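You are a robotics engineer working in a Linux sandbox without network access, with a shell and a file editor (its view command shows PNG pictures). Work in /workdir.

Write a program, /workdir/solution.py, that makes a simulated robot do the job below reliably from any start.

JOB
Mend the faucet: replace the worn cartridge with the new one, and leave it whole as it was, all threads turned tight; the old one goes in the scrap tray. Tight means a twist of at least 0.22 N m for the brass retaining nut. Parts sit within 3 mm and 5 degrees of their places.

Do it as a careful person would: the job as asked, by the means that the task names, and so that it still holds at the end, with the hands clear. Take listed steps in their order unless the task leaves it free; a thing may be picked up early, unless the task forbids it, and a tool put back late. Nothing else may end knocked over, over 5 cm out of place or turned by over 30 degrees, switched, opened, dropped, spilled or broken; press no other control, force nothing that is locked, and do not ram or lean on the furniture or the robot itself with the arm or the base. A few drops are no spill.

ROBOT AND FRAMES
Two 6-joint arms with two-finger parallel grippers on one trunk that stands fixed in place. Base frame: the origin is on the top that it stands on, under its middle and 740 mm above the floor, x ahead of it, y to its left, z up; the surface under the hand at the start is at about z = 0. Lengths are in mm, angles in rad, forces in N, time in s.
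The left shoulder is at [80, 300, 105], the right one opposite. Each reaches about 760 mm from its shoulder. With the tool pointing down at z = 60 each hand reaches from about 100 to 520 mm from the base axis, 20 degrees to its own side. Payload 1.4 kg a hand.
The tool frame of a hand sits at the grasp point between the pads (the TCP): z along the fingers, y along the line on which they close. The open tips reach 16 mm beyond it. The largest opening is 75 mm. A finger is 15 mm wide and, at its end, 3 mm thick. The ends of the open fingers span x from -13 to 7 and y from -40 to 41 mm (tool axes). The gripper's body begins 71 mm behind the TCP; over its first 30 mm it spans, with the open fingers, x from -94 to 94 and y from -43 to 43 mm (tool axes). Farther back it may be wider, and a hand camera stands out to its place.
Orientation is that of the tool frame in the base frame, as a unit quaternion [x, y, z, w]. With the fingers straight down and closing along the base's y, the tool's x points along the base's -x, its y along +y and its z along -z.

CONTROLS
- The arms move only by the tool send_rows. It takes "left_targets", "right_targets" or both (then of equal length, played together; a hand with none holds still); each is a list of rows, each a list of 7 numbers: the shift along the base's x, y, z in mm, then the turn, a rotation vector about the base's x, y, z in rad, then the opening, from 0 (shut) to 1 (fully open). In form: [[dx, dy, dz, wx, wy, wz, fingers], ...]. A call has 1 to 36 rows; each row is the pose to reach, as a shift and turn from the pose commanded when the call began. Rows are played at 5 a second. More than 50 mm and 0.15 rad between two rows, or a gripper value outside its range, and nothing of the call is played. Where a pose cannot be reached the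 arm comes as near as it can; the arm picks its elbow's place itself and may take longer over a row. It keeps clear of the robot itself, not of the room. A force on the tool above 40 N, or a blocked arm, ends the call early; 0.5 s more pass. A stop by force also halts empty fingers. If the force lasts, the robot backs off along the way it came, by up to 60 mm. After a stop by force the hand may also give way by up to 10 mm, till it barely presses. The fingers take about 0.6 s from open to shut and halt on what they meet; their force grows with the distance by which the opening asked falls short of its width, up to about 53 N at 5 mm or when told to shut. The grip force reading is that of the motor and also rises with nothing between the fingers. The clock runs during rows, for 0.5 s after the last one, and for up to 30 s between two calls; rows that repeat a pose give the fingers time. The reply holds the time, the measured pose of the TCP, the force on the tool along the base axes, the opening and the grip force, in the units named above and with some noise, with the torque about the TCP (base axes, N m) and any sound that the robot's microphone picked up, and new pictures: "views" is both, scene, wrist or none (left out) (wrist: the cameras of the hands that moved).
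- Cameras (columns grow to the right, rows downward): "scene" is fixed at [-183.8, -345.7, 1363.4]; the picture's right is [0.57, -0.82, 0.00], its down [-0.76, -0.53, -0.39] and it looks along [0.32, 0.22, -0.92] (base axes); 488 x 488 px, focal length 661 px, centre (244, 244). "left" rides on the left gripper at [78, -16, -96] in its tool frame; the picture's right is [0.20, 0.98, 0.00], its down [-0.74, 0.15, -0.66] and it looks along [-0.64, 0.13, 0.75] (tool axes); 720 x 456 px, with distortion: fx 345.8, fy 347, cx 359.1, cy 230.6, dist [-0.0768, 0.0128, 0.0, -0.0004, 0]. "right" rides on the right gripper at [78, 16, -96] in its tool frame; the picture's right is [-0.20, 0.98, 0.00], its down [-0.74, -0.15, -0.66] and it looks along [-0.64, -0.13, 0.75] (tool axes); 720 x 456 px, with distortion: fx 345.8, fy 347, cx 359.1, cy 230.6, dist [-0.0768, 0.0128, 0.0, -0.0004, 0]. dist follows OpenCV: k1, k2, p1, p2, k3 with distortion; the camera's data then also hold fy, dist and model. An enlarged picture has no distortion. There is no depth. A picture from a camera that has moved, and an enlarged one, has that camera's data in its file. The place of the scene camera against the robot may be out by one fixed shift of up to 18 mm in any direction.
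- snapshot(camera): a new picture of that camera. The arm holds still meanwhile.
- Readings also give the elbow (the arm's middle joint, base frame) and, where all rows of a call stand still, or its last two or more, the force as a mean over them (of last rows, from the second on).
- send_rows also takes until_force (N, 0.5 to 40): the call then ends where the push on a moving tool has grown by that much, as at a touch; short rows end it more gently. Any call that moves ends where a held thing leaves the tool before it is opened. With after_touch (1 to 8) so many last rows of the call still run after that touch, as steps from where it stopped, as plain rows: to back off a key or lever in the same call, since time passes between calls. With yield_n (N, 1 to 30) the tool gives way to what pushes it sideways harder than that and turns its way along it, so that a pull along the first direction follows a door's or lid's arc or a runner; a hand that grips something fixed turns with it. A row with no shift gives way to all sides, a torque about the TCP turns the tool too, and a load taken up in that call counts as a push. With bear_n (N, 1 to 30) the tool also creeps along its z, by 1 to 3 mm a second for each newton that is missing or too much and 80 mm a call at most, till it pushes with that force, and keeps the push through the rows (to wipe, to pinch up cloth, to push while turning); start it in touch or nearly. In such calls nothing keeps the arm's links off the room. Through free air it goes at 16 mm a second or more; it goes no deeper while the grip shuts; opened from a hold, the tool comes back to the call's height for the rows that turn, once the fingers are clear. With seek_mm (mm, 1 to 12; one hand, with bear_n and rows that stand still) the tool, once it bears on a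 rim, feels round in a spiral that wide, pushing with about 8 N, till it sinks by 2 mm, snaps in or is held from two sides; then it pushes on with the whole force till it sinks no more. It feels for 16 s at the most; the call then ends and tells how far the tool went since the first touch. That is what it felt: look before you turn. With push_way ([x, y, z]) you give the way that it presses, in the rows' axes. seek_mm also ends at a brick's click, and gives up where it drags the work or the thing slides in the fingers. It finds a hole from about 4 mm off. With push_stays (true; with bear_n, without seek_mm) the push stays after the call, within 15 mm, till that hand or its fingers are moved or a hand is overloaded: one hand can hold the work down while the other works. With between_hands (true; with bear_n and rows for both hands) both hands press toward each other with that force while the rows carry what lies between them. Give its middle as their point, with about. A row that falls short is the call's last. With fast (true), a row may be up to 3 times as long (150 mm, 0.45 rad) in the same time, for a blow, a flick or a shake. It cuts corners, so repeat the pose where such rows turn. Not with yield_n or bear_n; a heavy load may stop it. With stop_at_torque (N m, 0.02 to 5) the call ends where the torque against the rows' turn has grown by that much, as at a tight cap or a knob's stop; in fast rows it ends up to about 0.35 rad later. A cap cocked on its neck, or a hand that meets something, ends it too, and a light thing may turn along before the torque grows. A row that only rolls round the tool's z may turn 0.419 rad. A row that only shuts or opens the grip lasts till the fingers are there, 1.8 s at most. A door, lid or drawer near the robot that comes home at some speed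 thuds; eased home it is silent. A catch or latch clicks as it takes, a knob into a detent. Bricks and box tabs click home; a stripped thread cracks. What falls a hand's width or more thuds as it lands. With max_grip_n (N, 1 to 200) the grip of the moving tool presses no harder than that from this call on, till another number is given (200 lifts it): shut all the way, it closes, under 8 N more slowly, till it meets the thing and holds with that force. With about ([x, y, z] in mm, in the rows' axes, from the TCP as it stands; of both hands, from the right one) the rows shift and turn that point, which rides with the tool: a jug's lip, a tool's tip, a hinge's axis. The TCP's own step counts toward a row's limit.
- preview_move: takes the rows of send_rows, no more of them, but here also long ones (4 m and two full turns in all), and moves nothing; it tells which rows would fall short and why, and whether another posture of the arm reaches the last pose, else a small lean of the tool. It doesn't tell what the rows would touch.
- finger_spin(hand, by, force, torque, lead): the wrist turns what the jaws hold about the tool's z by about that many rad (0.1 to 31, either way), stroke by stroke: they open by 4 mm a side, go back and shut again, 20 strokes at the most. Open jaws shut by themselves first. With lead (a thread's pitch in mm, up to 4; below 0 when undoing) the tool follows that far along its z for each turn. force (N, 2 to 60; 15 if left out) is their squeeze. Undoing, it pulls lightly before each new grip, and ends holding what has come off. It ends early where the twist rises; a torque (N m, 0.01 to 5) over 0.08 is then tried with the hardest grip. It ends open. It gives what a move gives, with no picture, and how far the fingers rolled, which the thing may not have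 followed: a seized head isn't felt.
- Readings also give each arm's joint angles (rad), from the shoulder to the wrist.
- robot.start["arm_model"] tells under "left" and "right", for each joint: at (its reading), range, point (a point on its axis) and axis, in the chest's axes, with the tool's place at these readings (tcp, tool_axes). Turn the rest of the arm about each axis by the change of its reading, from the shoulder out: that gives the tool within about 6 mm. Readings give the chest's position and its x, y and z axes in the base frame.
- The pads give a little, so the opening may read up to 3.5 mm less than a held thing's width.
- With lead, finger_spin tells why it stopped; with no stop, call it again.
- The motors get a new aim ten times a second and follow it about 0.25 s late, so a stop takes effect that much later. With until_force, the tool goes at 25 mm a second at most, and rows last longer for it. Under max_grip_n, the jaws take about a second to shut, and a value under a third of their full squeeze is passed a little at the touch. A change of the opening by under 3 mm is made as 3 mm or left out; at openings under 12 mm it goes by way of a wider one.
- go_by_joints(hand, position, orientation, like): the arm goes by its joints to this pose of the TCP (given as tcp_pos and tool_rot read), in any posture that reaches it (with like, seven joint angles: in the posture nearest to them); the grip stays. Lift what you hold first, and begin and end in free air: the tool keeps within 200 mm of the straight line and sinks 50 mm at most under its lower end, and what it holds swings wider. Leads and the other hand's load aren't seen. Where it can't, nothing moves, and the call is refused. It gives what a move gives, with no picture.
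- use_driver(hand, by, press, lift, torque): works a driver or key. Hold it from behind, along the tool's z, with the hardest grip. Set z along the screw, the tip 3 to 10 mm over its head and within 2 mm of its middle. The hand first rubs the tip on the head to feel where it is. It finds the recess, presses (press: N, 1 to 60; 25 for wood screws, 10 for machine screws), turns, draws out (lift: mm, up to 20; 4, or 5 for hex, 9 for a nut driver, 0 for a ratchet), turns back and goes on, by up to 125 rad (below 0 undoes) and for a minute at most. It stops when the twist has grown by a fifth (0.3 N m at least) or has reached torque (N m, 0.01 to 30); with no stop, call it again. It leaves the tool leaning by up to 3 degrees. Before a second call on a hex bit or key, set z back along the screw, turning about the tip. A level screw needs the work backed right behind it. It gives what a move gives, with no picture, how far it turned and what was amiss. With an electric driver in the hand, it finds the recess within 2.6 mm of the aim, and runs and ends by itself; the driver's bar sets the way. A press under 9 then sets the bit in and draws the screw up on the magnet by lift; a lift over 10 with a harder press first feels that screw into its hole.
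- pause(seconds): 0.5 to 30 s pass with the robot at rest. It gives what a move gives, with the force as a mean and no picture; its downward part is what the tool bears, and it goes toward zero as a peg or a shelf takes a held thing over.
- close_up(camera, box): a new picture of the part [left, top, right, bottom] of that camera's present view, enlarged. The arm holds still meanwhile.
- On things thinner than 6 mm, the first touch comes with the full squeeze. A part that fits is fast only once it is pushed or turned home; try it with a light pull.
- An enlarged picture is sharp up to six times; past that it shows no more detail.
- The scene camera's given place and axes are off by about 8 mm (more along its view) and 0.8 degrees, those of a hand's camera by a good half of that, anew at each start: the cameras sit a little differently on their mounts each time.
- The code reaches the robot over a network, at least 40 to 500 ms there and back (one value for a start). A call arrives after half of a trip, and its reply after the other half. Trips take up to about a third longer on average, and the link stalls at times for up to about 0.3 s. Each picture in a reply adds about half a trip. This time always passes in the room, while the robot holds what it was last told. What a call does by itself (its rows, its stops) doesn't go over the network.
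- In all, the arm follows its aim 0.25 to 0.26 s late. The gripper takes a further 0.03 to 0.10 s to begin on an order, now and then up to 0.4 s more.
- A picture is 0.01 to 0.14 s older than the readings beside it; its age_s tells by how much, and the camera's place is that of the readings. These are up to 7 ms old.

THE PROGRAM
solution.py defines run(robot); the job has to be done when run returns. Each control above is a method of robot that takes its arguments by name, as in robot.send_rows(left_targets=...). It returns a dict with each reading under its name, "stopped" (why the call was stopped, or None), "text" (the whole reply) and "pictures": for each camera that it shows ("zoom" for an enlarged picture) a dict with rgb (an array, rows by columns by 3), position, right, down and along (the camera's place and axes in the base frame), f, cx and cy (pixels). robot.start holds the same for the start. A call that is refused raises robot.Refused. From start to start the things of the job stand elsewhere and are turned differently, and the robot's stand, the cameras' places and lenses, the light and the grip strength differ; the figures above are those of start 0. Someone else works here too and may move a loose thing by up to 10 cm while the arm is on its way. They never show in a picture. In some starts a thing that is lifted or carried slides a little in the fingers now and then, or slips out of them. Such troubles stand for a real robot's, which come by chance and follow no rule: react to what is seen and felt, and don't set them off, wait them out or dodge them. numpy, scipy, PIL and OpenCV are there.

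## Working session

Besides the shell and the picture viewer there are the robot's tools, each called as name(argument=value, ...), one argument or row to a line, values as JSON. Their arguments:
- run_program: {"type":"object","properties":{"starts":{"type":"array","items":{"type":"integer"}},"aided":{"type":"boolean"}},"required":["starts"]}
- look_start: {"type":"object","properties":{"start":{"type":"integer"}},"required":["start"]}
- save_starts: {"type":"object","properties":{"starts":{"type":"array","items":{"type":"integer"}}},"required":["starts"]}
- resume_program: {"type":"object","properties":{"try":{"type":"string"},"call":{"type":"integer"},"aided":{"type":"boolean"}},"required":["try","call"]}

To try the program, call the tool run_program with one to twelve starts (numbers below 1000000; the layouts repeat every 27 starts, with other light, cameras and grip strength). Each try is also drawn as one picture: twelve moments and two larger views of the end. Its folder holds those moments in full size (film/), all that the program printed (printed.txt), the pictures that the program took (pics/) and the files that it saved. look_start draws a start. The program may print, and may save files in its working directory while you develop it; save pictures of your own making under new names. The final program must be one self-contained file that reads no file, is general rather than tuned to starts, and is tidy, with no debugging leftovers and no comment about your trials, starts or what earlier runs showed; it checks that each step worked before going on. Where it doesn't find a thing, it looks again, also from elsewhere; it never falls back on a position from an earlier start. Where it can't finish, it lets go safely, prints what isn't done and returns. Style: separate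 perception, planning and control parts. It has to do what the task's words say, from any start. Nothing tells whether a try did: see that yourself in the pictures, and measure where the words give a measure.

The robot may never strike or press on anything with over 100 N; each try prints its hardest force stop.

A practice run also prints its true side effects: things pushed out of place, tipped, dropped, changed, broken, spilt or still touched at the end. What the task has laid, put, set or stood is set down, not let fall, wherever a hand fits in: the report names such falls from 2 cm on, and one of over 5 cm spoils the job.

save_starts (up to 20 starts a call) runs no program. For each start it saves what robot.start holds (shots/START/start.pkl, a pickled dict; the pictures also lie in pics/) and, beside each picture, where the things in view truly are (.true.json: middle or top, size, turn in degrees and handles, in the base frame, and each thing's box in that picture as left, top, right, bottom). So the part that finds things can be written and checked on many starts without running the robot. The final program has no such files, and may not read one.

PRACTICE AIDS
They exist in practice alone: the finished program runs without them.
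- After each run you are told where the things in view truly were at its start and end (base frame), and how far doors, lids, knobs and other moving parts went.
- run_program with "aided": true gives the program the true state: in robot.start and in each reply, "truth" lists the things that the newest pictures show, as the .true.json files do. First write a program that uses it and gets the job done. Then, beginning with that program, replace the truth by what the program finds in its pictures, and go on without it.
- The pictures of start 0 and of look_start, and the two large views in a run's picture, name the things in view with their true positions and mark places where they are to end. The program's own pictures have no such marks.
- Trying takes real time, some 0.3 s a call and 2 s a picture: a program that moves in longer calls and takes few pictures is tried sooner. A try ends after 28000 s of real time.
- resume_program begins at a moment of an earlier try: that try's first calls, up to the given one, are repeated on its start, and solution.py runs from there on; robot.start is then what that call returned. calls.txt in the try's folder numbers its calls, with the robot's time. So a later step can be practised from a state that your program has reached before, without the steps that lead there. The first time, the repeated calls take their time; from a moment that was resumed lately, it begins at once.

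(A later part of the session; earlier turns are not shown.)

```bash
cd /workdir; cat src/h_job.py
```

```text
class Handler:
    """Takes, carries, fits and turns parts with one arm, checking each move by sight and feel."""

    HOVER = 50      # mm above a grip from where the hand looks first
    PLAY = 28       # mm by which the fingers open wider than a part

    def __init__(self, arm, world):
        self.arm, self.world = arm, world

    def look_at(self, part):
        return self.world.see(part, self.arm.look(part.middle))

    def meet_faucet(self):
        """Look at the faucet from several sides, to learn where the hand truly is."""
        seen = 0
        for roll in (0, 1.3, -1.3):
            top = raised(self.world.faucet.steady, 222)[:3, 3]
            facing = self.arm.chain.outward(top) + roll
            pose = self.arm.chain.within_reach(hand_pose(top - 15 * heading(facing), facing))
            if self.arm.chain.margin(pose) > 0 and clearance(pose, obstacles_for(self.world)) > 25:
                self.arm.travel(pose)
                seen += self.world.see_faucet(self.arm.look(), rough=True)
        if not seen:
            raise Trouble("the faucet is not to be seen from close by")

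    def search(self, part):
        """Find a part that is not where it was thought to be."""
        sights = self.arm.scan()
        if part is self.world.new:
            pose, share, _ = find_cartridge(sights)
            if share >= World.SURE:
                return part.put(self.world.table, pose)
        raise Trouble(f"the {part.name} is not to be found")

    def hover(self, part, grip):
        """Go above a grip. Returns whether the part is still there for it."""
        before = part.middle
        self.arm.open_to(grip.width + self.PLAY)
        self.arm.travel(raised(part.pose @ grip.tool, self.HOVER))
        if not self.look_at(part):
            self.search(part)
            return False
        awkward = strain(self.arm.chain, part.pose @ grip.tool, 0, obstacles_for(self.world, part))
        return np.linalg.norm(part.middle - before) < 25 and np.isfinite(awkward)

    def reach_down(self, part, tool):
        """Bring the open fingers round a part; `tool` gives their pose from the part as it is seen."""
        arm = self.arm
        arm.follow([raised(tool(), lift) for lift in np.linspace(self.HOVER, 0, 7)[[0, 0, 1, 2, 3, 4, 5, 6]]])
        for _ in range(3):
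            if not self.look_at(part):
                raise Trouble(f"the {part.name} is not between the fingers")
            miss = np.linalg.norm(carry(arm.pose, PAD) - carry(tool(), PAD))
            if miss > 1.2:
                arm.settle(tool())
            if miss < 3:
                return
        raise Trouble(f"the fingers do not get to the {part.name}")

    def take(self, part, grip):
        self.reach_down(part, lambda: part.pose @ grip.tool)
        if not self.arm.shut(grip.width):
            raise Trouble(f"the fingers missed the {part.name}")
        self.lift_off(part)

    def lift_off(self, part):
        """Draw a gripped part straight up, harder while it sticks."""
        arm, start = self.arm, self.arm.pose
        held = inverse(start) @ part.pose
        lift = part.gates[0] - part.lift if part.carrier is self.world.faucet else 40
        for pull in (0, 8, 16, 24, 32):
            arm.slide(raised(start, lift + 4), push=pull)
            if arm.pose[2, 3] - start[2, 3] > lift - 5:
                part.put(arm, arm.pose @ held)
                arm.pivot = carry(held @ inverse(part.rest), (0, 0, 0))
                return
        raise Trouble(f"the {part.name} does not come off")

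    def fetch(self, part, goals):
        """Pick a part up so that it can be brought to one of the `goals()`. Returns that goal."""
        for _ in range(4):
            self.stand_up(part)
            plan = choose_grip(self.arm.chain, part, upright_grips(part), goals(), obstacles_for(self.world, part))
            if not plan:
                raise Trouble(f"the {part.name} is out of reach")
            if self.hover(part, plan[0]):
                self.take(part, plan[0])
                return plan[1]
        raise Trouble(f"the {part.name} does not stay in its place")

    def stand_up(self, part):
        for _ in range(7):
            if tilt_of(part.pose) < 0.5:
                return
            plan = plan_turn_over(self.world, self.arm.chain, part)
            if not plan:
                break
            if self.hover(part, plan[0]):
                self.take(part, plan[0])
                self.set_down(part, plan[1])
        raise Trouble(f"the {part.name} cannot be stood up")

    def set_down(self, part, goal):
        """Lower the held part till it is felt to stand, and let go of it."""
        arm = self.arm
        arm.travel(raised(goal @ inverse(part.local), 35))
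        self.look_at(part)
        tool = goal @ inverse(part.local)
        for lift in range(5, -30, -6):
            arm.slide(raised(tool, lift), step=6 if lift > 0 else 3)
            if arm.pose[2, 3] - tool[2, 3] - lift > 3:
                break
        else:
            raise Trouble(f"the {part.name} finds nothing to stand on")
        part.put(self.world.table, shift(place(part.pose @ inverse(part.rest)) - place(goal @ inverse(part.rest))) @ goal)
        arm.release(arm.opening + self.PLAY)
        arm.slide(raised(arm.pose, self.HOVER), step=12)
        return self.look_at(part)

    def free_places(self, part):
        return free_places(self.world, self.arm.chain, part, part.rest)

    def park(self, part):
        """Set the held part down on bare table."""
        obstacles = obstacles_for(self.world, part)
        goals = self.free_places(part)
        costs = [strain(self.arm.chain, goal @ inverse(part.local), 30, obstacles) + 0.1 * rank / len(goals)
                 for rank, goal in enumerate(goals)]
        if not np.isfinite(min(costs, default=np.inf)):
            raise Trouble(f"there is no room for the {part.name}")
        self.set_down(part, goals[np.argmin(costs)])

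    def line_up(self, part, yaw, lift, tolerance, nudge):
        """Bring the held part over its seat. Returns the tool's pose with the part right in the seat."""
        arm, world = self.arm, self.world
        for tries_left in range(4, -1, -1):
            top = carry(world.faucet.pose, Z * 120)
            sight = arm.look((top + part.middle) / 2, 40 + np.linalg.norm(top - part.middle) / 2)
            if not ((world.see_faucet(sight) or world.see_faucet(sight, rough=True)) and world.see(part, sight)):
                raise Trouble(f"the {part.name} is not to be seen over the faucet")
            seated = shift(nudge) @ world.faucet.pose @ turn(Z * yaw) @ inverse(part.local)
            wanted = arm.chain.within_reach(raised(seated, lift), arm.pivot)
            miss = np.linalg.norm((carry(arm.pose, arm.pivot) - carry(wanted, arm.pivot))[:2])
            askew = np.linalg.norm(difference(arm.pose, wanted)[3:])
            if (miss < tolerance and askew < 0.03) or not tries_left:
                return seated
            if miss > 6 or askew > 0.08:
                arm.slide(wanted)
            arm.settle(wanted)

    def fit(self, part, yaws):
        """Fetch a part and lower it onto the faucet as far as it goes by itself. It stays in the hand."""
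        arm, faucet = self.arm, self.world.faucet
        goal = self.fetch(part, lambda: [faucet.pose @ turn(Z * yaw) for yaw in yaws])
        yaw = yaw_of(inverse(faucet.pose) @ goal)
        arm.travel(raised(goal @ inverse(part.local), part.gates[0] + 8))
        arm.heard, stage, lifts = "", 0, [*part.gates, part.landing - 1.5]
        nudges = [0 * X] + [1.3 * heading(facing_of(arm.pose) + a) for a in np.array([0, 1, 0.5, 1.5]) * np.pi]
        nudges = [nudges[0], *nudges]
        while nudges:
            last = stage == len(part.gates) - 1
            seated = self.line_up(part, yaw, lifts[stage], 0.7 if last else 1.5, nudges[0])
            arm.slide(raised(seated, lifts[stage + 1]), step=4)
            lift = (inverse(faucet.pose) @ part.pose)[2, 3]
            if lift > lifts[stage + 1] + 5:
                nudges.pop(0)
                arm.slide(raised(seated, lifts[stage]))
            elif last:
                return lift, yaw_of(inverse(faucet.pose) @ part.pose)
            else:
                stage += 1
        raise Trouble(f"the {part.name} does not go onto the faucet")

    def leave_on_faucet(self, part, lift=0.0, yaw=0.0):
        part.seat(self.world.faucet, lift, yaw)
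        self.arm.release(part.width + self.PLAY)

    def press_home(self, part):
        arm = self.arm
        for push in (12, 20, 28, 36, 46):
            if "snap" in arm.heard:
                break
            with suppress(Stopped):
                arm.follow([arm.pose] * 2, -push, stride=10)
        if "snap" not in arm.heard:
            raise Trouble(f"the {part.name} does not snap home")

    def gauge(self, part):
        """Measure how a part sits on the faucet."""
        sight = self.arm.look(part.middle, 45)
        if not self.world.see(part, sight):
            raise Trouble("the faucet is not to be seen")
        return self.world.gauge(part, sight)

    def stand_by(self, part):
        """Put the open fingers round a part on the faucet. Returns the facings that they can turn between."""
        arm, faucet = self.arm, self.world.faucet
        ends = turning_range(arm.chain, part, obstacles_for(self.world, part))
        arm.open_to(part.width + 18)
        arm.travel(raised(turning_pose(part, np.mean(ends)), self.HOVER))
        part.seat(faucet, *self.gauge(part))
        self.reach_down(part, lambda: turning_pose(part, np.mean(ends)))
        return ends

    def swing(self, part, facing, step=0.35, **options):
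        """Turn the hand about the part's axis till it faces this way."""
        outward = self.arm.chain.outward(part.middle)
        start = outward + wrap(facing_of(self.arm.pose) - outward)
        facings = np.linspace(start, facing, int(abs(facing - start) / step) + 2)[1:]
        self.arm.follow([turning_pose(part, each) for each in facings], fast=step > 0.14, **options)

    def stroke(self, part, first, last, pitch=0.0, **options):
        """Grip a part on the faucet as near facing `first` as it allows, and turn it to facing `last`.
        Returns whether a rise of the twist ended that early. The fingers stay shut."""
        arm, faucet, sense = self.arm, self.world.faucet, np.sign(last - first)
        first += sense * np.min(sense * (yaw_of(part.pose) + part.facings - first) % (2 * np.pi))
        self.swing(part, first)
        if not arm.shut(part.width):
            raise Trouble(f"the fingers missed the {part.name}")
        before = facing_of(arm.pose)
        try:
            self.swing(part, last, **options)
            return False
        except Stopped:
            return True
        finally:
            angle = (last - first) / 2 + wrap(facing_of(arm.pose) - before - (last - first) / 2)
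            part.seat(faucet, max(part.lift + pitch * angle / (2 * np.pi), 0), yaw_of(part.local) + angle)

    def is_loose(self, part):
        """Whether the gripped part follows a light pull."""
        start = self.arm.pose
        self.arm.slide(raised(start, 10), step=4)
        rise = self.arm.pose[2, 3] - start[2, 3]
        if rise > 6:
            part.seat(self.world.faucet, part.lift + rise, yaw_of(part.local))
        return rise > 6

    def wind(self, step, twist):
        """Turn on in small steps till the part resists with this twist. Returns whether it did."""
        arm = self.arm
        for _ in range(12):
            if not arm.roll(step):
                break
            if -np.sign(step) * arm.twist >= twist:
                return True
        return False

    def let_go(self):
        """Put down whatever is held, and get the hand clear."""
        for part in self.world.parts:
            if part.carrier is self.arm and self.arm.held_width:
                self.arm.slide(raised(self.arm.pose, 20))
                self.park(part)
            elif part.carrier is self.arm:
                part.put(self.world.table, shift(place(self.arm.pose) * (1, 1, 0)) @ part.rest)
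        self.arm.release(75)


# ============================================================================
# The job
# ============================================================================

class Job:
    PITCH = 1.5     # mm that the nut moves in a turn
    TIGHT = 0.6     # N m, well above what is asked for

    def __init__(self, robot):
        self.arms = [Arm(robot, "right"), Arm(robot, "left")]
        self.world, self.hands = None, []

    def hand_at(self, point):
        """The handler of the arm nearest to the point, once the other arm is out of its way."""
        hand, other = sorted(self.hands, key=lambda each: np.linalg.norm(each.arm.chain.base - point))
        other.arm.retire()
        return hand

    def hand_for(self, part):
        return self.hand_at(part.middle)

    def survey(self):
        sights = []
        for arm in self.arms:
            arm.slide(hand_pose(arm.chain.base + (270, 0, 170), 0), step=40)
            sights += arm.scan()
            arm.camera.calibrate(sights[-5:])
            arm.retire()
        self.world = world = World([arm.chain for arm in self.arms], sights)
        self.hands = [Handler(arm, world) for arm in self.arms]
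        for arm in self.arms[::-1]:
            self.hand_at(arm.chain.base).meet_faucet()
        world.table.taken, world.tray = clutter(sights), find_tray(sights)
        pose, share, _ = find_cartridge(sights)
        if share < World.SURE or world.tray is None:
            raise Trouble("the new cartridge or the scrap tray is not to be seen")
        world.new.put(world.table, pose)

    def ready_new_cartridge(self):
        self.hand_for(self.world.new).stand_up(self.world.new)

    def take_off(self, part):
        if part.carrier is self.world.faucet:
            hand = self.hand_for(part)
            hand.set_down(part, hand.fetch(part, lambda: hand.free_places(part)))

    def unscrew_nut(self):
        nut = self.world.nut
        if nut.carrier is not self.world.faucet:
            return
        hand = self.hand_for(nut)
        low, high = hand.stand_by(nut)
        for _ in range(16):
            hand.stroke(nut, low, high, self.PITCH)
            if nut.lift > nut.landing - 2 and hand.is_loose(nut):
                hand.lift_off(nut)
                return hand.park(nut)
            hand.arm.release(nut.width + 18)
        raise Trouble("the nut does not come loose")

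    def scrap_worn_cartridge(self):
        world, worn = self.world, self.world.worn
        hand = self.hand_at(place(world.tray))

        def places():
            return turns_of(raised(world.tray, 4) @ worn.rest, ALL_ROUND)

        def find_tray_again():
            tray = find_tray([hand.arm.overview(place(world.tray))])
            tray = find_tray(hand.arm.scan()) if tray is None else tray
            if tray is None:
                raise Trouble("the scrap tray is not to be seen")
            way, world.tray = place(tray) - place(world.tray), tray
            return way

        goal = hand.fetch(worn, places)
        for _ in range(3):
            way = find_tray_again()
            goal = shift(way) @ goal
            if np.linalg.norm(way) < 35:
                break
        hand.set_down(worn, goal)
        find_tray_again()
        if np.any(np.abs(carry(inverse(world.tray), worn.middle)[:2]) > (48, 68)):
            raise Trouble("the worn cartridge is not in the tray")

    def put_in_new_cartridge(self):
        new = self.world.new
        if new.carrier is not self.world.faucet:
            hand = self.hand_for(new)
            hand.leave_on_faucet(new, hand.fit(new, ALL_ROUND)[0])

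    def seat_new_cartridge(self):
        """Turn the cartridge under a light push till its pins drop into their holes."""
        new = self.world.new
        hand = self.hand_for(new)
        low, high = hand.stand_by(new)
        for _ in range(6):
            caught = hand.stroke(new, low, high, step=0.1, push=-5, stop_at_torque=0.2)
            new.seat(self.world.faucet, hand.gauge(new)[0], yaw_of(new.local))
            if new.lift < 2:
                hand.wind(0.02, 0.2)
                hand.arm.relax()
                hand.arm.roll(-4 * DEG)
                return hand.leave_on_faucet(new)
            hand.arm.release(new.width + 18)
        raise Trouble("the new cartridge does not drop into its seat")

    def put_on_nut(self):
        nut = self.world.nut
        if nut.carrier is not self.world.faucet:
            hand = self.hand_for(nut)
            hand.leave_on_faucet(nut, *hand.fit(nut, ALL_ROUND))

    def tighten_nut(self):
        nut = self.world.nut
        hand = self.hand_for(nut)
        low, high = hand.stand_by(nut)
        for _ in range(16):
            caught = hand.stroke(nut, high, low, self.PITCH, step=0.13, push=-3, stop_at_torque=0.3)
            tight = caught and hand.wind(-0.03, self.TIGHT)
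            hand.arm.release(nut.width + 18)
            if tight:
                nut.seat(self.world.faucet, *hand.gauge(nut))
                if nut.lift > 2:
                    raise Trouble("the nut is tight before it is home")
                return
        raise Trouble("the nut does not get tight")

    def snap_on(self, part):
        hand = self.hand_for(part)
        hand.fit(part, [0.0])
        hand.press_home(part)
        hand.leave_on_faucet(part)
        hand.arm.slide(raised(hand.arm.pose, 30), step=12)
        lift, yaw = hand.gauge(part)
        if lift > 2.5 or abs(yaw) > 4 * DEG:
            raise Trouble(f"the {part.name} does not sit right")

    def attempt(self, step):
        for tries_left in (2, 1, 0):
            try:
                return step()
            except Trouble as trouble:
                print(f"Trouble: {trouble}.")
                for hand in self.hands:
                    if not hand.arm.retired:
                        hand.let_go()
                if not tries_left:
                    raise

    def steps(self):
        return [("survey the table", self.survey),
                ("stand the new cartridge up", self.ready_new_cartridge),
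                ("take the lever off", lambda: self.take_off(self.world.lever)),
                ("take the dome off", lambda: self.take_off(self.world.dome)),
                ("unscrew the nut", self.unscrew_nut),
                ("put the worn cartridge in the tray", self.scrap_worn_cartridge),
                ("put the new cartridge in", self.put_in_new_cartridge),
                ("seat the new cartridge", self.seat_new_cartridge),
                ("put the nut on", self.put_on_nut),
                ("tighten the nut", self.tighten_nut),
                ("put the dome on", lambda: self.snap_on(self.world.dome)),
                ("put the lever on", lambda: self.snap_on(self.world.lever))]


def run(robot):
    job = Job(robot)
    steps = job.steps()
    try:
        while steps:
            job.attempt(steps[0][1])
            print(f"Done: {steps.pop(0)[0]}.")
    except (Trouble, robot.Refused) as trouble:
        print(f"Stopped: {trouble}. Not done: {', '.join(name for name, _ in steps)}.")
    for arm in job.arms:
        with suppress(Trouble, robot.Refused):
            arm.retire()
```

```bash
cd /workdir; cat src/b_core.py src/c_models.py
```

```text
# ============================================================================
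# Perception: cameras, solid models and fitting them to the edges in pictures
# ============================================================================

class View:
    """A picture with its camera, whose pose may be corrected."""

    def __init__(self, picture):
        self.rgb = np.asarray(picture["rgb"], np.uint8)
        self.given = self.pose = frame(picture["position"], [picture[k] for k in ("right", "down", "along")])
        self.focal = np.array([picture["f"], picture.get("fy", picture["f"])], float)
        self.centre = np.array([picture["cx"], picture["cy"]], float)
        self.dist = np.array(picture.get("dist", np.zeros(5)), float)
        self.size = np.array(self.rgb.shape[1::-1])
        self.log = np.log(cv2.GaussianBlur(self.rgb.astype(np.float32), (0, 0), 0.8) + 25)
        self.fields = {}

    @property
    def eye(self):
        return place(self.pose)

    def project(self, points):
        local = (np.asarray(points, float) - self.eye) @ self.pose[:3, :3]
        x, y = np.moveaxis(local[..., :2] / np.maximum(local[..., 2:], 1e-3), -1, 0)
        k1, k2, p1, p2, k3 = self.dist
        r = np.minimum(x * x + y * y, 3.0)
        gain = 1 + r * (k1 + r * (k2 + r * k3))
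        bent = [x * gain + 2 * p1 * x * y + p2 * (r + 2 * x * x),
                y * gain + 2 * p2 * x * y + p1 * (r + 2 * y * y)]
        return np.stack(bent, -1) * self.focal + self.centre

    def ray(self, pixel):
        matrix = np.diag([*self.focal, 1.0])
        matrix[:2, 2] = self.centre
        flat = cv2.undistortPoints(np.array([[pixel]], float), matrix, self.dist)[0, 0]
        return self.pose[:3, :3] @ [*flat, 1.0]

    def at_height(self, pixel, z):
        ray = self.ray(pixel)
        return self.eye + ray * (z - self.eye[2]) / min(ray[2], -1e-3)

    def pixels_per_mm(self, point):
        return self.focal[0] / max((point - self.eye) @ self.pose[:3, 2], 20.0)

    def shows(self, pixels, border=2):
        return np.all((pixels > border) & (pixels < self.size - 1 - border), axis=-1)

    def outline(self, points, tangents):
        """Pixels and unit normals of edge points."""
        pixels = self.project(points)
        along = unit(self.project(points + 0.1 * tangents) - pixels)
        return pixels, np.c_[-along[:, 1], along[:, 0]]

    def edge_field(self, blur):
        """Edge directions as doubled angles, near unit length on any clear edge."""
        if blur not in self.fields:
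            gx, gy = (cv2.Sobel(self.log, -1, *d, scale=1 / 8) for d in ((1, 0), (0, 1)))
            field = np.dstack([(gx * gx - gy * gy).sum(2), (2 * gx * gy).sum(2)])
            field /= (gx * gx + gy * gy).sum(2)[..., None] + 0.05 ** 2
            self.fields[blur] = cv2.GaussianBlur(field, (0, 0), blur)
        return self.fields[blur]

    def edges_across(self, pixels, normals, reach):
        """Offsets and clearness (0 to 1) of the edges on a line across each point."""
        steps = np.arange(-reach - 2, reach + 3, dtype=float)
        line = pixels[:, None] + steps[:, None] * normals[:, None]
        side = 1.5 * np.c_[normals[:, 1], -normals[:, 0]][:, None]
        strips = [sample(self.log, line + k * side) for k in (-1, 0, 1)]
        mean = sum(strips) / 3
        slope = np.linalg.norm(mean[:, 2:] - mean[:, :-2], axis=2) / 2
        slant = np.linalg.norm(strips[2] - strips[0], axis=2)[:, 2:-2] / 3
        before, here, after = slope[:, :-2], slope[:, 1:-1], slope[:, 2:]
        peak = (here > before) & (here >= after)
        offsets = steps[2:-2] + peak * 0.5 * (after - before) / np.maximum(2 * here - before - after, 1e-9)
        return offsets, peak * here ** 2 / (here ** 2 + 6 * slant ** 2 + 0.035 ** 2)


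def sample(image, pixels):
    return cv2.remap(image, pixels.astype(np.float32), None, cv2.INTER_LINEAR,
                     borderMode=cv2.BORDER_REPLICATE)


def segment_points(a, b, spacing):
    a, b = np.asarray(a, float), np.asarray(b, float)
    count = max(1, int(np.linalg.norm(b - a) / spacing))
    points = a + (np.arange(count)[:, None] + 0.5) / count * (b - a)
    return np.c_[points, np.tile(unit(b - a), (count, 1))]


class Block:
    """A convex solid with the straight edges that are worth looking for."""

    def __init__(self, corners, lines=(), spacing=2.0):
        self.corners = np.asarray(corners, float)
        self.middle = self.corners.mean(0)
        self.planes = np.unique(ConvexHull(self.corners).equations.round(6), axis=0)
        self.marks = np.vstack([np.zeros((0, 6))] + [segment_points(a, b, spacing) for a, b in lines])

    @classmethod
    def between(cls, bottom, top, spacing=2.0):
        """The solid between two polygons, with all its edges."""
        bottom, top = np.asarray(bottom, float), np.asarray(top, float)
        lines = [*zip(bottom, np.roll(bottom, 1, 0)), *zip(top, np.roll(top, 1, 0)), *zip(bottom, top)]
        return cls(np.vstack([bottom, top]), lines, spacing)

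    @classmethod
    def prism(cls, polygon, low, high, spacing=2.0):
        return cls.between([(x, y, low) for x, y in polygon], [(x, y, high) for x, y in polygon], spacing)

    def edges(self, eye):
        return self.marks

    def crossing(self, points, eye):
        """Where the lines from the points to the eye enter and leave, as shares."""
        start = points @ self.planes[:, :3].T + self.planes[:, 3] + 0.3
        rate = (eye - points) @ self.planes[:, :3].T
        share = -start / np.where(rate == 0, 1e-9, rate)
        return np.where(rate < 0, share, 0).max(1).clip(0), np.where(rate >= 0, share, 1).min(1).clip(None, 1)

    def hides(self, points, eye):
        enter, leave = self.crossing(points, eye)
        return enter < leave

    def distance(self, points):
        return (points @ self.planes[:, :3].T + self.planes[:, 3]).max(-1)


class Lathe:
    """A solid of revolution. Its profile of (r, z) runs counterclockwise; a corner
    given as (r, z, True) shows as a ring."""

    CELL = 0.2

    def __init__(self, profile, pose=HOME, spacing=2.0):
        self.pose, self.back = pose, inverse(pose)
        corners = np.array([corner[:2] for corner in profile], float)
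        self.low = np.array([0, corners[:, 1].min()]) - 1
        self.radius, self.top = corners.max(0)
        cells = (corners - self.low) / self.CELL
        section = np.zeros((cells.max(0)[::-1] + 6).astype(int), np.uint8)
        cv2.fillPoly(section, [cells.round().astype(np.int32)], 1)
        section[:, :5] = section[:, 5:6]
        self.section = cv2.erode(section, np.ones((4, 4), np.uint8)) > 0
        self.box = Block.prism(rectangle(2 * self.radius + 1, 2 * self.radius + 1), self.low[1], self.top + 1)
        self.middle = carry(pose, self.box.middle)
        self.rings = np.vstack([np.zeros((0, 6))] + [ring(*c[:2], spacing) for c in profile if len(c) > 2])
        walls = [segment_points([*a, 0], [*b, 0], spacing) for a, b in zip(corners, corners[1:]) if b[1] > a[1]]
        self.walls = np.vstack([np.zeros((0, 6))] + walls)

    def edges(self, eye):
        eye = carry(self.back, eye)
        r, z, _, dr, dz, _ = self.walls.T
        cosine = (dz * r + dr * (eye[2] - z)) / (dz * np.hypot(*eye[:2]) + 1e-9)
        marks = [self.rings]
        for sign in (1, -1):
            angle = bearing(eye) + sign * np.arccos(cosine.clip(-1, 1))
            c, s = np.cos(angle), np.sin(angle)
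            points = np.c_[r * c, r * s, z]
            tangents = unit(np.cross(np.c_[dz * c, dz * s, -dr], eye - points))
            marks.append(np.c_[points, tangents][np.abs(cosine) < 1])
        return carry_marks(self.pose, np.vstack(marks))

    def hides(self, points, eye):
        points, eye = carry(self.back, points), carry(self.back, eye)
        enter, leave = self.box.crossing(points, eye)
        hidden = enter < leave
        shares = np.linspace(enter[hidden], leave[hidden], 40).T[..., None]
        path = points[hidden, None] + shares * (eye - points[hidden, None])
        column = ((np.hypot(path[..., 0], path[..., 1]) - self.low[0]) / self.CELL + 1).astype(int)
        row = ((path[..., 2] - self.low[1]) / self.CELL + 1).astype(int)
        rows, columns = self.section.shape
        hidden[hidden] = self.section[row.clip(0, rows - 1), column.clip(0, columns - 1)].any(1)
        return hidden

    def distance(self, points):
        x, y, z = carry(self.back, points).T
        return np.max([np.hypot(x, y) - self.radius, self.low[1] - z, z - self.top], 0)


def rectangle(width, length, chamfer=0.0, middle=(0, 0)):
    x, y = width / 2, length / 2
    corners = [(x, y - chamfer), (x - chamfer, y), (chamfer - x, y), (-x, y - chamfer)]
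    corners = np.array(corners if chamfer else corners[::2])
    return np.vstack([corners, -corners]) + middle


def ring(radius, z, spacing):
    angle = np.linspace(0, 2 * np.pi, max(8, int(2 * np.pi * radius / spacing)), endpoint=False)
    c, s = np.cos(angle), np.sin(angle)
    return np.c_[radius * c, radius * s, z + 0 * c, -s, c, 0 * c]


def middle_of(solids):
    """The point on the z axis that is level with the solids' middles."""
    return Z * np.mean([solid.middle[2] for solid in solids])


def carry_marks(pose, marks):
    return np.c_[carry(pose, marks[:, :3]), marks[:, 3:] @ pose[:3, :3].T]


def hidden_by(bodies, points, eye):
    """Which points the bodies, given as (solids, pose), hide from the eye."""
    hidden = np.zeros(len(points), bool)
    for solids, pose in bodies:
        back = inverse(pose)
        local, local_eye = carry(back, points), carry(back, eye)
        for solid in solids:
            hidden[~hidden] = solid.hides(local[~hidden], local_eye)
    return hidden


def visible_marks(solids, pose, eye, others=()):
    """Edge points and tangents of the solids, in their own frame, that the eye sees."""
    marks = np.vstack([solid.edges(carry(inverse(pose), eye)) for solid in solids])
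    return marks[~hidden_by([(solids, pose), *others], carry(pose, marks[:, :3]), eye)]


def best_shift(view, marks, reach, depth):
    """Slide the edge points by up to `reach` in x and y and `depth` along the line of sight.
    Returns how well they best meet the picture's edges, and that shift."""
    marks = marks[view.shows(view.project(marks[:, :3]))]
    if len(marks) < 20:
        return -1.0, np.zeros(3)
    marks = marks[::len(marks) // 250 + 1]
    points, middle = marks[:, :3], marks[:, :3].mean(0)
    pixels, normals = view.outline(points, marks[:, 3:])
    scale = view.pixels_per_mm(middle)
    stride = max(2, round(reach * scale / 14))
    across, along = (np.arange(-round(far / step), round(far / step) + 1) * step
                     for far, step in ((reach, stride / scale), (depth, max(4.0, 3 * stride / scale))))
    shifts = np.stack(np.meshgrid(across, across, along), -1).reshape(-1, 3) @ [X, Y, unit(middle - view.eye)]
    slopes = np.stack([view.project(points + axis) - pixels for axis in (X, Y, Z)]).astype(np.float32)
    field = sample(view.edge_field(0.6 * stride), pixels + np.tensordot(shifts.astype(np.float32), slopes, 1))
    nx, ny = normals.T
    scores = (field[..., 0] @ (nx * nx - ny * ny) + field[..., 1] @ (2 * nx * ny)) / max(len(points), 60)
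    return scores.max(), shifts[scores.argmax()]


def refine(solids, pose, views, expected, spread, others=(), widths=(3.0, 2.0, 1.4, 1.0, 0.7)):
    """Fit the pose to the edges in the views, which share one eye.

    The pose is held near `expected` by `spread`: three lengths along the base's axes and three
    angles about its own. Returns the pose and the share of the outline that was found.
    """
    axes = np.eye(6)
    axes[3:, 3:] = expected[:3, :3]
    stiffness = axes @ np.diag(1 / np.square(spread)) @ axes.T
    pivot = shift(middle_of(solids))
    found = np.zeros(0)
    for width in widths:
        local = visible_marks(solids, pose, views[0].eye, others)
        for _ in range(3):
            marks = carry_marks(pose, local)
            normal, pull = stiffness.copy(), stiffness @ difference(expected @ pivot, pose @ pivot)
            found = np.zeros(0)
            for view in views:
                jacobian, offset, weight, blur = edge_pull(view, marks, place(pose @ pivot), width)
                normal += (jacobian.T * weight) @ jacobian / (3 * blur) ** 2
                pull += (jacobian.T * weight) @ offset / (3 * blur) ** 2
                found = np.r_[found, weight]
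            pose = moved(pose @ pivot, np.linalg.solve(normal, pull)) @ inverse(pivot)
    return pose, found.sum() / max(len(found), 60)


def edge_pull(view, marks, origin, width):
    """For each edge point in the view: how a move of the body shifts it across its edge,
    how far off the picture's edge lies, and how surely there is one."""
    blur = width * np.sqrt(view.focal[0] / 346)
    pixels, normals = view.outline(marks[:, :3], marks[:, 3:])
    keep = view.shows(pixels, 4)
    points, pixels, normals = marks[keep, :3], pixels[keep], normals[keep]
    if not keep.any():
        return np.zeros((0, 6)), np.zeros(0), np.zeros(0), blur
    offsets, clearness = view.edges_across(pixels, normals, int(3 * blur + 1))
    likelihood = clearness * np.exp(-0.5 * (offsets / blur) ** 2)
    total = likelihood.sum(1)
    slopes = np.stack([((view.project(points + 0.1 * axis) - pixels) * normals).sum(1) / 0.1
                       for axis in (X, Y, Z)], 1)
    offset = (likelihood * offsets).sum(1) / (total + 1e-9)
    return np.c_[slopes, np.cross(points - origin, slopes)], offset, 1.25 * total / (total + 0.25), blur


def locate(solids, guesses, views, reach, depth, spread, others=(), tries=3):
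    """Search round each guessed pose and refine the likeliest: (pose, share of outline found)."""
    ranked = []
    for guess in guesses:
        marks = carry_marks(guess, visible_marks(solids, guess, views[0].eye, others))
        score, step = best_shift(views[0], marks, reach, depth)
        ranked.append((score, shift(step) @ guess, guess))
    ranked.sort(key=lambda entry: -entry[0])
    fits = [refine(solids, pose, views, guess, spread, others) for _, pose, guess in ranked[:tries]]
    return max(fits, key=lambda fit: fit[1], default=(HOME, 0.0))


# The faucet and its parts, each in the frame of the whole faucet: the origin is on the
# table under the body, the spout points along -x and the lever along -y.

def rod(a, b, radius, spacing=3.0):
    axis = np.subtract(b, a)
    length = np.linalg.norm(axis)
    return Lathe([(0, 0), (radius, 0), (radius, length), (0, length)],
                 shift(a) @ turn(turn_between(Z, axis)), spacing)


def spot(x, y, z, radius):
    return Lathe([(0, -0.4), (radius, -0.4), (radius, 0, True), (0, 0)], shift([x, y, z]), 1.0)


def arc(centre, radii, first, last, count=10):
    angles = np.linspace(first, last, count) * DEG
    return [tuple(np.add(centre, np.multiply(radii, (np.cos(a), np.sin(a))))) for a in angles]


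SLAB = Block.prism(rectangle(240, 180, middle=(-70, 40)), 0.5, 30, spacing=4.0)
BODY = Lathe([(0, 30), (31.15, 30), (31.15, 35, True), (24.4, 40.1, True), (24.4, 115.5, True), (21.4, 115, True),
              (21.35, 120.9, True), (19.3, 121.5, True), (19.5, 111), (17.5, 110), (17.5, 81), (0, 81)])
SPOUT = rod((-22, 0, 53.8), (-160, 0, 115.1), 10.6)
NOZZLE = Block([(x, y, z) for x in (-190, -160) for y in (-11, 11) for z in (85, 127)])
FAUCET = [SLAB, BODY, SPOUT]
POLE = rod((0, 0, 0), (0, 0, 500), 38)      # the robot's own post, in the base frame

CARTRIDGE = [Lathe([(0, 81), (16, 81), (17, 85.8, True), (17, 112.7, True), (12, 112.7, True), (12, 132.8, True),
                    (10.9, 134.1, True), (0, 134.1)], spacing=1.5), rod(Z * 134.1, Z * 155.4, 5.6)]

HEXAGON = [18.4 * heading(a)[:2] for a in np.arange(30, 360, 60) * DEG]
NUT = [Lathe([(12.5, 111), (18.2, 111), (19, 112.2, True), (19, 121.2, True), (12.5, 121.2)], spacing=1.5),
       Block.prism(HEXAGON, 121.2, 133.3, spacing=1.5), spot(0, 0, 133.4, 12.35)]

DOME = [Lathe([(22, 115), (25, 115, True), *arc((13.8, 129.5), (11.2, 13.15), 0, 90, 30), (8.4, 142.65, True),
               (10, 140), (22, 131)], spacing=1.5)]

ARM_SECTION = [(8.1, 162.7), (5, 165.95), (-5, 165.95), (-8.1, 162.7), (-5, 157.5), (5, 157.5)]
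LEVER_ARM = Block.between(*([(x, y, z) for x, z in ARM_SECTION] for y in (-14, -85)), spacing=3.0)
LEVER = [Lathe([(0, 144), (18, 145.8, True), (18, 162.75, True), (14.9, 167, True), (0, 167)], spacing=1.5),
         LEVER_ARM, spot(-5, 0, 167, 2.9), spot(5, 0, 167, 2.9)]


def fingers(opening):
    """Both fingers in the tool frame."""
    corners = np.array([(6.5, 0, 15), (6.3, 3.4, 15.1), (6.8, 7.8, -11.6), (7.1, 22.9, -48.4), (-6.7, 0.3, 14.9),
                        (-56, 2.9, -41.5), (9.8, 3.8, -62), (-6.7, 3.4, 14.9), (-66, 24, -62), (8, 25, -62),
                        (-66, 4, -62), (-28, 7.8, -11.6), (8, 1.5, -11.6), (-29, 1.5, -11.6)])
    solids = []
    for side in (1, -1):
        c = (corners + Y * opening / 2) * (1, side, 1)
        solids.append(Block(c[[0, 1, 2, 4, 7, 11, 12, 13]], [c[[1, 2]], c[[0, 4]], c[[0, 6]]], spacing=1.5))
        solids.append(Block(c[[2, 3, 5, 6, 8, 9, 10, 11, 12, 13]], [c[[2, 3]], c[[4, 5]]], spacing=1.5))
    return solids
```

```bash
cd /workdir; cat src/d_find.py src/d_world.py
```

```text
# ----------------------------------------------------------------------------
# Finding things with the hand cameras
# ----------------------------------------------------------------------------

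ROUGH = [25, 25, 12, 0.06, 0.06, 0.08]
CELL = 4.0
GRID = np.stack(np.meshgrid(np.arange(-60, 560, CELL), np.arange(-660, 660, CELL), 0.0), -1)[:, :, 0]


class HandCamera:
    """Where a camera sits on its hand: as given, and as its view of the fingers shows."""

    def __init__(self, chain, picture, tool):
        self.chain = chain
        self.given = self.mount = inverse(tool) @ View(picture).given
        self.table_colour = np.zeros(2)

    def calibrate(self, sights):
        views = [sight.pictures[0] for sight in sights]
        for view in views:
            view.pose = self.given
        pose, share = locate(fingers(sights[0].opening), [HOME], views, 16, 16, [10] * 3 + [0.007] * 3)
        if share < 0.5:
            raise Trouble("a hand's camera does not show its fingers")
        self.mount = inverse(pose) @ self.given
        near = (GRID[..., 0] > 120) & (GRID[..., 0] < 400) & (np.abs(GRID[..., 1] - self.chain.base[1]) < 180)
        self.table_colour = np.array([np.nanmedian([sight.from_above(chroma(sight.pictures[0])[..., k], 0)[near]
                                                    for sight in sights]) for k in (0, 1)])


class Sight:
    """What a hand's camera sees from one posture: a wide picture, and perhaps a close one."""

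    def __init__(self, camera, picture, opening):
        self.camera, self.opening, self.pictures = camera, opening, [View(picture)]
        self.joints = camera.chain.fold(self.pictures[0].given @ inverse(camera.given))

    @property
    def tool(self):
        return self.camera.chain.pose_at(self.joints)

    @property
    def views(self):
        """The pictures, placed by all that is known of the arm by now."""
        fix = self.tool @ self.camera.mount @ inverse(self.pictures[0].given)
        for view in self.pictures:
            view.pose = fix @ view.given
        return self.pictures

    @property
    def hand(self):
        return fingers(self.opening), self.tool

    def open_pixels(self):
        """Mask of the wide picture without the gripper."""
        view, (solids, tool) = self.views[0], self.hand
        mask = np.ones(view.rgb.shape[:2], np.uint8)
        for solid in solids:
            outline = cv2.convexHull(view.project(carry(tool, solid.corners)).astype(np.int32))
            cv2.fillConvexPoly(mask, outline, 0)
        mask[int(0.75 * len(mask)):] = 0
        return cv2.erode(mask, np.ones((21, 21), np.uint8))

    def from_above(self, image, height):
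        """An image of the wide picture's size, laid on the grid at this height; NaN where unseen."""
        view = self.views[0]
        pixels = view.project(GRID + Z * height)
        steep = unit(view.eye - GRID)[..., 2] > 0.5
        seen = view.shows(pixels) & steep & (sample(self.open_pixels(), pixels) > 0)
        return np.where(seen, sample(image.astype(np.float32), pixels), np.nan)

    def shows(self, point):
        view = self.views[0]
        return view.shows(view.project(point))

    def tint(self):
        """Redness and blueness of the wide picture, against the table's colour."""
        return chroma(self.pictures[0]) - self.camera.table_colour

    def locate(self, solids, guesses, reach, depth, spread, others=(), tries=3):
        return locate(solids, guesses, self.views, reach, depth, spread, [self.hand, *others], tries)


def chroma(view):
    return view.log[..., ::2] - view.log[..., 1:2]


def mean_of(maps, unseen):
    seen = np.isfinite(maps).sum(0)
    return np.where(seen > 0, np.nansum(maps, 0) / np.maximum(seen, 1), unseen)


def grid_pose(row, column, yaw):
    return shift(GRID[row, column]) @ turn(Z * yaw)


def match_rectangle(evidence, width, length):
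    """Middle and yaw of the rectangle that best fits a grid of evidence from -1 to 1."""
    offsets = np.stack(np.meshgrid(*[np.arange(-180, 181, CELL)] * 2, 0.0), -1)[:, :, 0]
    best = (-np.inf, None)
    for yaw in np.arange(0, 180, 5) * DEG:
        beyond = (np.abs(carry(turn(-Z * yaw), offsets)[..., :2]) - (width / 2, length / 2)).max(-1)
        kernel = np.select([beyond < 0, beyond < 20], [1.0, -1.0])
        score = cv2.filter2D(evidence, -1, kernel, borderType=cv2.BORDER_CONSTANT)
        if score.max() > best[0]:
            best = score.max(), grid_pose(*np.unravel_index(score.argmax(), score.shape), yaw)
    return best[1]


def dark_and_grey(sight):
    view = sight.pictures[0]
    light = view.log[..., 0]
    bright = np.percentile(light[sight.open_pixels() > 0], 90)
    return (light < bright - 0.45) & (sight.tint() @ (-1, 1) > 0.17)


def find_faucet(sights, solids):
    """The faucet, found by its dark slab: (pose, share of outline found, sight)."""
    slabs = [2 * sight.from_above(dark_and_grey(sight), 30) - 1 for sight in sights]
    middle = match_rectangle(mean_of(slabs, -0.3), 240, 180)
    ends = [pose @ shift(-SLAB.middle * (1, 1, 0)) for pose in turns_of(middle, (0, np.pi))]
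    fits = [(None, 0.0, None)]
    for sight in sights:
        for end in ends:
            if sight.shows(carry(end, Z * 100)):
                guesses = turns_of(end, np.arange(-8, 9, 4) * DEG)
                fits.append((*sight.locate(solids, guesses, 48, 24, ROUGH, tries=4), sight))
    return max(fits, key=lambda fit: fit[1])


def find_tray(sights):
    """The pose of the red tray, or None."""
    red = mean_of([2 * sight.from_above(sight.tint()[..., 0] > 0.35, 20) - 1 for sight in sights], 0.0)
    tray = match_rectangle(red, 110, 150)
    inside = np.all(np.abs(carry(inverse(tray), GRID)[..., :2]) < (50, 70), -1)
    return tray if red[inside].mean() > 0.45 else None


def blue_spots(sight):
    """Places on the table of blue patches that are about as large as a cartridge."""
    view = sight.views[0]
    blue = (sight.tint() @ (-1, 1) > 0.75) & (sight.open_pixels() > 0)
    _, _, stats, middles = cv2.connectedComponentsWithStats(blue.astype(np.uint8))
    spots = [(view.at_height(middle, 22), stat[4]) for stat, middle in zip(stats[1:], middles[1:]) if stat[4] > 60]
    return [spot for spot, area in spots if 350 < area / view.pixels_per_mm(spot) ** 2 < 3500 and on_table(spot)]


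def on_table(point):
    return np.all((GRID[0, 0, :2] < point[:2]) & (point[:2] < GRID[-1, -1, :2]))


def find_cartridge(sights):
    """The blue cartridge, standing or lying: (pose, share of outline found, sight)."""
    rests = [shift(Z * 5), *turns_of(shift(-Z * 5) @ turn(Y * np.pi / 2), ALL_ROUND)]
    fits = [(None, 0.0, None)]
    for sight in sights:
        for spot in blue_spots(sight):
            guesses = [shift(spot) @ rest @ shift(-Z * 105) for rest in rests]
            for group in (guesses[:1], guesses[1:]):
                fits.append((*sight.locate(CARTRIDGE, group, 12, 0, [12, 12, 8, 0.15, 0.15, 0.01]), sight))
    return max(fits, key=lambda fit: fit[1])


def busy_pixels(sight):
    """Long sharp edges, and colours other than the table's."""
    view = sight.pictures[0]
    smooth = cv2.GaussianBlur(view.log.mean(2), (0, 0), 0.7)
    slopes = [(1500 * cv2.Sobel(smooth, -1, *d, scale=1 / 8)).astype(np.int16) for d in ((1, 0), (0, 1))]
    _, labels, stats, _ = cv2.connectedComponentsWithStats(cv2.Canny(*slopes, 28, 60, L2gradient=True))
    edges = (labels > 0) & (stats[:, 2:4].max(1) > 18)[labels]
    return cv2.dilate((edges | (np.linalg.norm(sight.tint(), axis=2) > 0.22)).astype(np.uint8), np.ones((15, 15)))


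def clutter(sights):
    """The grid cells that are not bare table, or that none of the sights shows."""
    return mean_of([sight.from_above(busy_pixels(sight), 5) for sight in sights], 1.0) > 0.55


# ----------------------------------------------------------------------------
# Keeping track of where things are
# ----------------------------------------------------------------------------

class Part:
    """A loose part of the faucet, with what carries it: the faucet, the table or an arm.

    width    what the opening reads when the part is held
    tips     the height in its own frame that the fingertips stay above
    facings  the ways that a hand may face to hold it
    gates    the lifts above its seat at which it is lined up before it goes lower
    landing  the lift at which it comes to rest before it is pressed or turned home
    rest     how it stands on the table
    wobble   how far it may be turned about its own axes from where it is thought to be
    """

    facings = ALL_ROUND

    def __init__(self, name, carrier, local=HOME):
        self.name, self.carrier, self.local = name, carrier, local

    @property
    def pose(self):
        return self.carrier.pose @ self.local

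    @property
    def middle(self):
        return carry(self.pose, middle_of(self.solids))

    @property
    def lift(self):
        return self.local[2, 3]

    def put(self, carrier, pose):
        self.carrier, self.local = carrier, inverse(carrier.pose) @ pose

    def seat(self, faucet, lift=0.0, yaw=0.0):
        self.carrier, self.local = faucet, raised(turn(Z * yaw), lift)

    def guesses(self, pose, spread):
        """The pose, and its turns about each axis that it may be well off about."""
        turns = [0.75 * sign * far * axis for far, axis in zip(spread[3:], HOME[:3, :3]) for sign in (1, -1)
                 if far > 0.09]
        return [pose] + [pose @ turn(vector, middle_of(self.solids)) for vector in turns]


class Lever(Part):
    solids, width, tips, gates, landing = LEVER, 34.6, 147, (19,), 2
    facings = np.add.outer((-90, 90), np.arange(-30, 31, 10)).ravel() * DEG
    rest, wobble = turn(X * 11 * DEG, -18 * Y) @ shift(-144 * Z), (0.05, 0.05, 0.15)


class Dome(Part):
    solids, width, tips, gates, landing = DOME, 48.4, 118.5, (48, 22), 1.5
    rest, wobble = shift(-115 * Z), (0.02, 0.02, 0.002)


class Nut(Part):
    solids, width, tips, gates, landing = NUT, 31.4, 124.5, (52, 29), 6
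    facings = np.arange(30, 360, 60) * DEG
    rest, wobble = shift(-111 * Z), (0.02, 0.02, 0.45)


class Cartridge(Part):
    solids, width, tips, gates, landing = CARTRIDGE, 22.7, 124.5, (52, 35), 4
    rest, wobble = shift(-77 * Z), (0.2, 0.2, 0.002)


class Table:
    """The table top, with the grid cells that fixed things take up."""

    pose = HOME

    def __init__(self, taken):
        self.taken = taken


class Faucet:
    """The faucet's pose: `pose` as the last sight showed it, and `steady` from a Kalman filter
    that also learns the joint offsets of the arms from all sights of it."""

    TOP = shift(Z * 130)
    NOISE = np.diag(np.square([1.5] * 3 + [0.008] * 3))

    def __init__(self, chains, pose):
        self.chains = chains
        self.pose = self.steady = shift(place(pose) * (1, 1, 0)) @ turn(Z * yaw_of(pose))
        self.covariance = np.diag(np.square([0.025] * 6 * len(chains) + [40, 40, 0.1]))

    def update(self, sight, seen):
        chain, before = sight.camera.chain, sight.tool
        first = 6 * self.chains.index(chain)
        slope = np.zeros((6, len(self.covariance)))
        slope[:, first:first + 6] = -chain.jacobian(sight.joints, place(seen @ self.TOP))
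        slope[[0, 1, 5], [-3, -2, -1]] = 1
        self.covariance[-3:, -3:] += np.diag(np.square([0.3, 0.3, 0.002]))
        gain = self.covariance @ slope.T @ inverse(slope @ self.covariance @ slope.T + self.NOISE)
        step = gain @ difference(seen @ self.TOP, self.steady @ self.TOP)
        self.covariance -= gain @ slope @ self.covariance
        for each, change in zip(self.chains, step[:-3].reshape(-1, 6)):
            each.offsets += change
        self.steady = moved(self.steady, [*step[-3:-1], 0, 0, 0, step[-1]])
        self.pose = sight.tool @ inverse(before) @ seen


class World:
    """All that is known of the things on the table."""

    SURE = 0.45     # share of a thing's outline that has to be found

    def __init__(self, chains, sights):
        pose, share, sight = find_faucet(sights, FAUCET + DOME + LEVER)
        if share < self.SURE:
            raise Trouble("the faucet is not to be seen")
        self.faucet, self.table = Faucet(chains, pose), Table(clutter(sights))
        self.faucet.update(sight, pose)
        self.lever, self.dome = Lever("lever", self.faucet), Dome("dome", self.faucet)
        self.nut, self.worn = Nut("nut", self.faucet), Cartridge("worn cartridge", self.faucet)
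        self.new = Cartridge("new cartridge", None)
        self.parts = [self.lever, self.dome, self.nut, self.worn, self.new]
        self.tray = None

    def bodies(self, without=()):
        """The faucet and the parts as (solids, pose)."""
        parts = [(part.solids, part.pose) for part in self.parts if part.carrier and part not in without]
        return parts + ([] if self.faucet in without else [(FAUCET, self.faucet.pose)])

    def see_faucet(self, sight, rough=False):
        """Correct the faucet's pose and the arm's joint offsets. Returns whether it was seen."""
        home = [part for part in (self.lever, self.dome, self.worn, self.new)
                if part.carrier is self.faucet and np.allclose(part.local, HOME)]
        solids, expected = sum((part.solids for part in home), FAUCET), self.faucet.steady
        others = self.bodies(without=[self.faucet, *home])
        if rough:
            pose, share = sight.locate(solids, turns_of(expected, np.arange(-6, 7, 3) * DEG), 36, 18, ROUGH, others)
        else:
            pose, share = sight.locate(solids, [expected], 8, 4, [3, 3, 2, 0.015, 0.015, 0.02], others)
        if share >= self.SURE:
            self.faucet.update(sight, pose)
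        return share >= self.SURE

    def see(self, part, sight):
        """Correct a part's pose. Returns whether it was seen about where it was thought to be."""
        if part.carrier is self.faucet:
            return self.see_faucet(sight) or self.see_faucet(sight, rough=True)
        if part.carrier is self.table:
            reach, depth, spread = 30, 8, [20, 20, 5, *part.wobble]
        else:
            reach, depth, spread = 10, 8, [2.5, 2.5, 2.5, 0.1, 0.1, min(part.wobble[2], 0.08)]
        pose, share = sight.locate(part.solids, part.guesses(part.pose, spread), reach, depth, spread,
                                   self.bodies(without=[part]))
        if share >= self.SURE:
            part.put(part.carrier, pose)
        return share >= self.SURE

    def gauge(self, part, sight):
        """How high a part on the faucet sits above its seat, and how it is turned there."""
        spread = [0.6, 0.6, 4, 0.01, 0.01, part.wobble[2]]
        level = self.faucet.pose @ turn(Z * yaw_of(part.local))
        guesses = [guess for lift in (0, 3, 6) for guess in part.guesses(raised(level, lift), spread)]
        pose, share = sight.locate(part.solids, guesses, 0, 0, spread, self.bodies(without=[part]))
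        if share < 0.7 * self.SURE:
            raise Trouble(f"the {part.name} is not to be seen on the faucet")
        local = inverse(self.faucet.pose) @ pose
        return local[2, 3], yaw_of(local)
```

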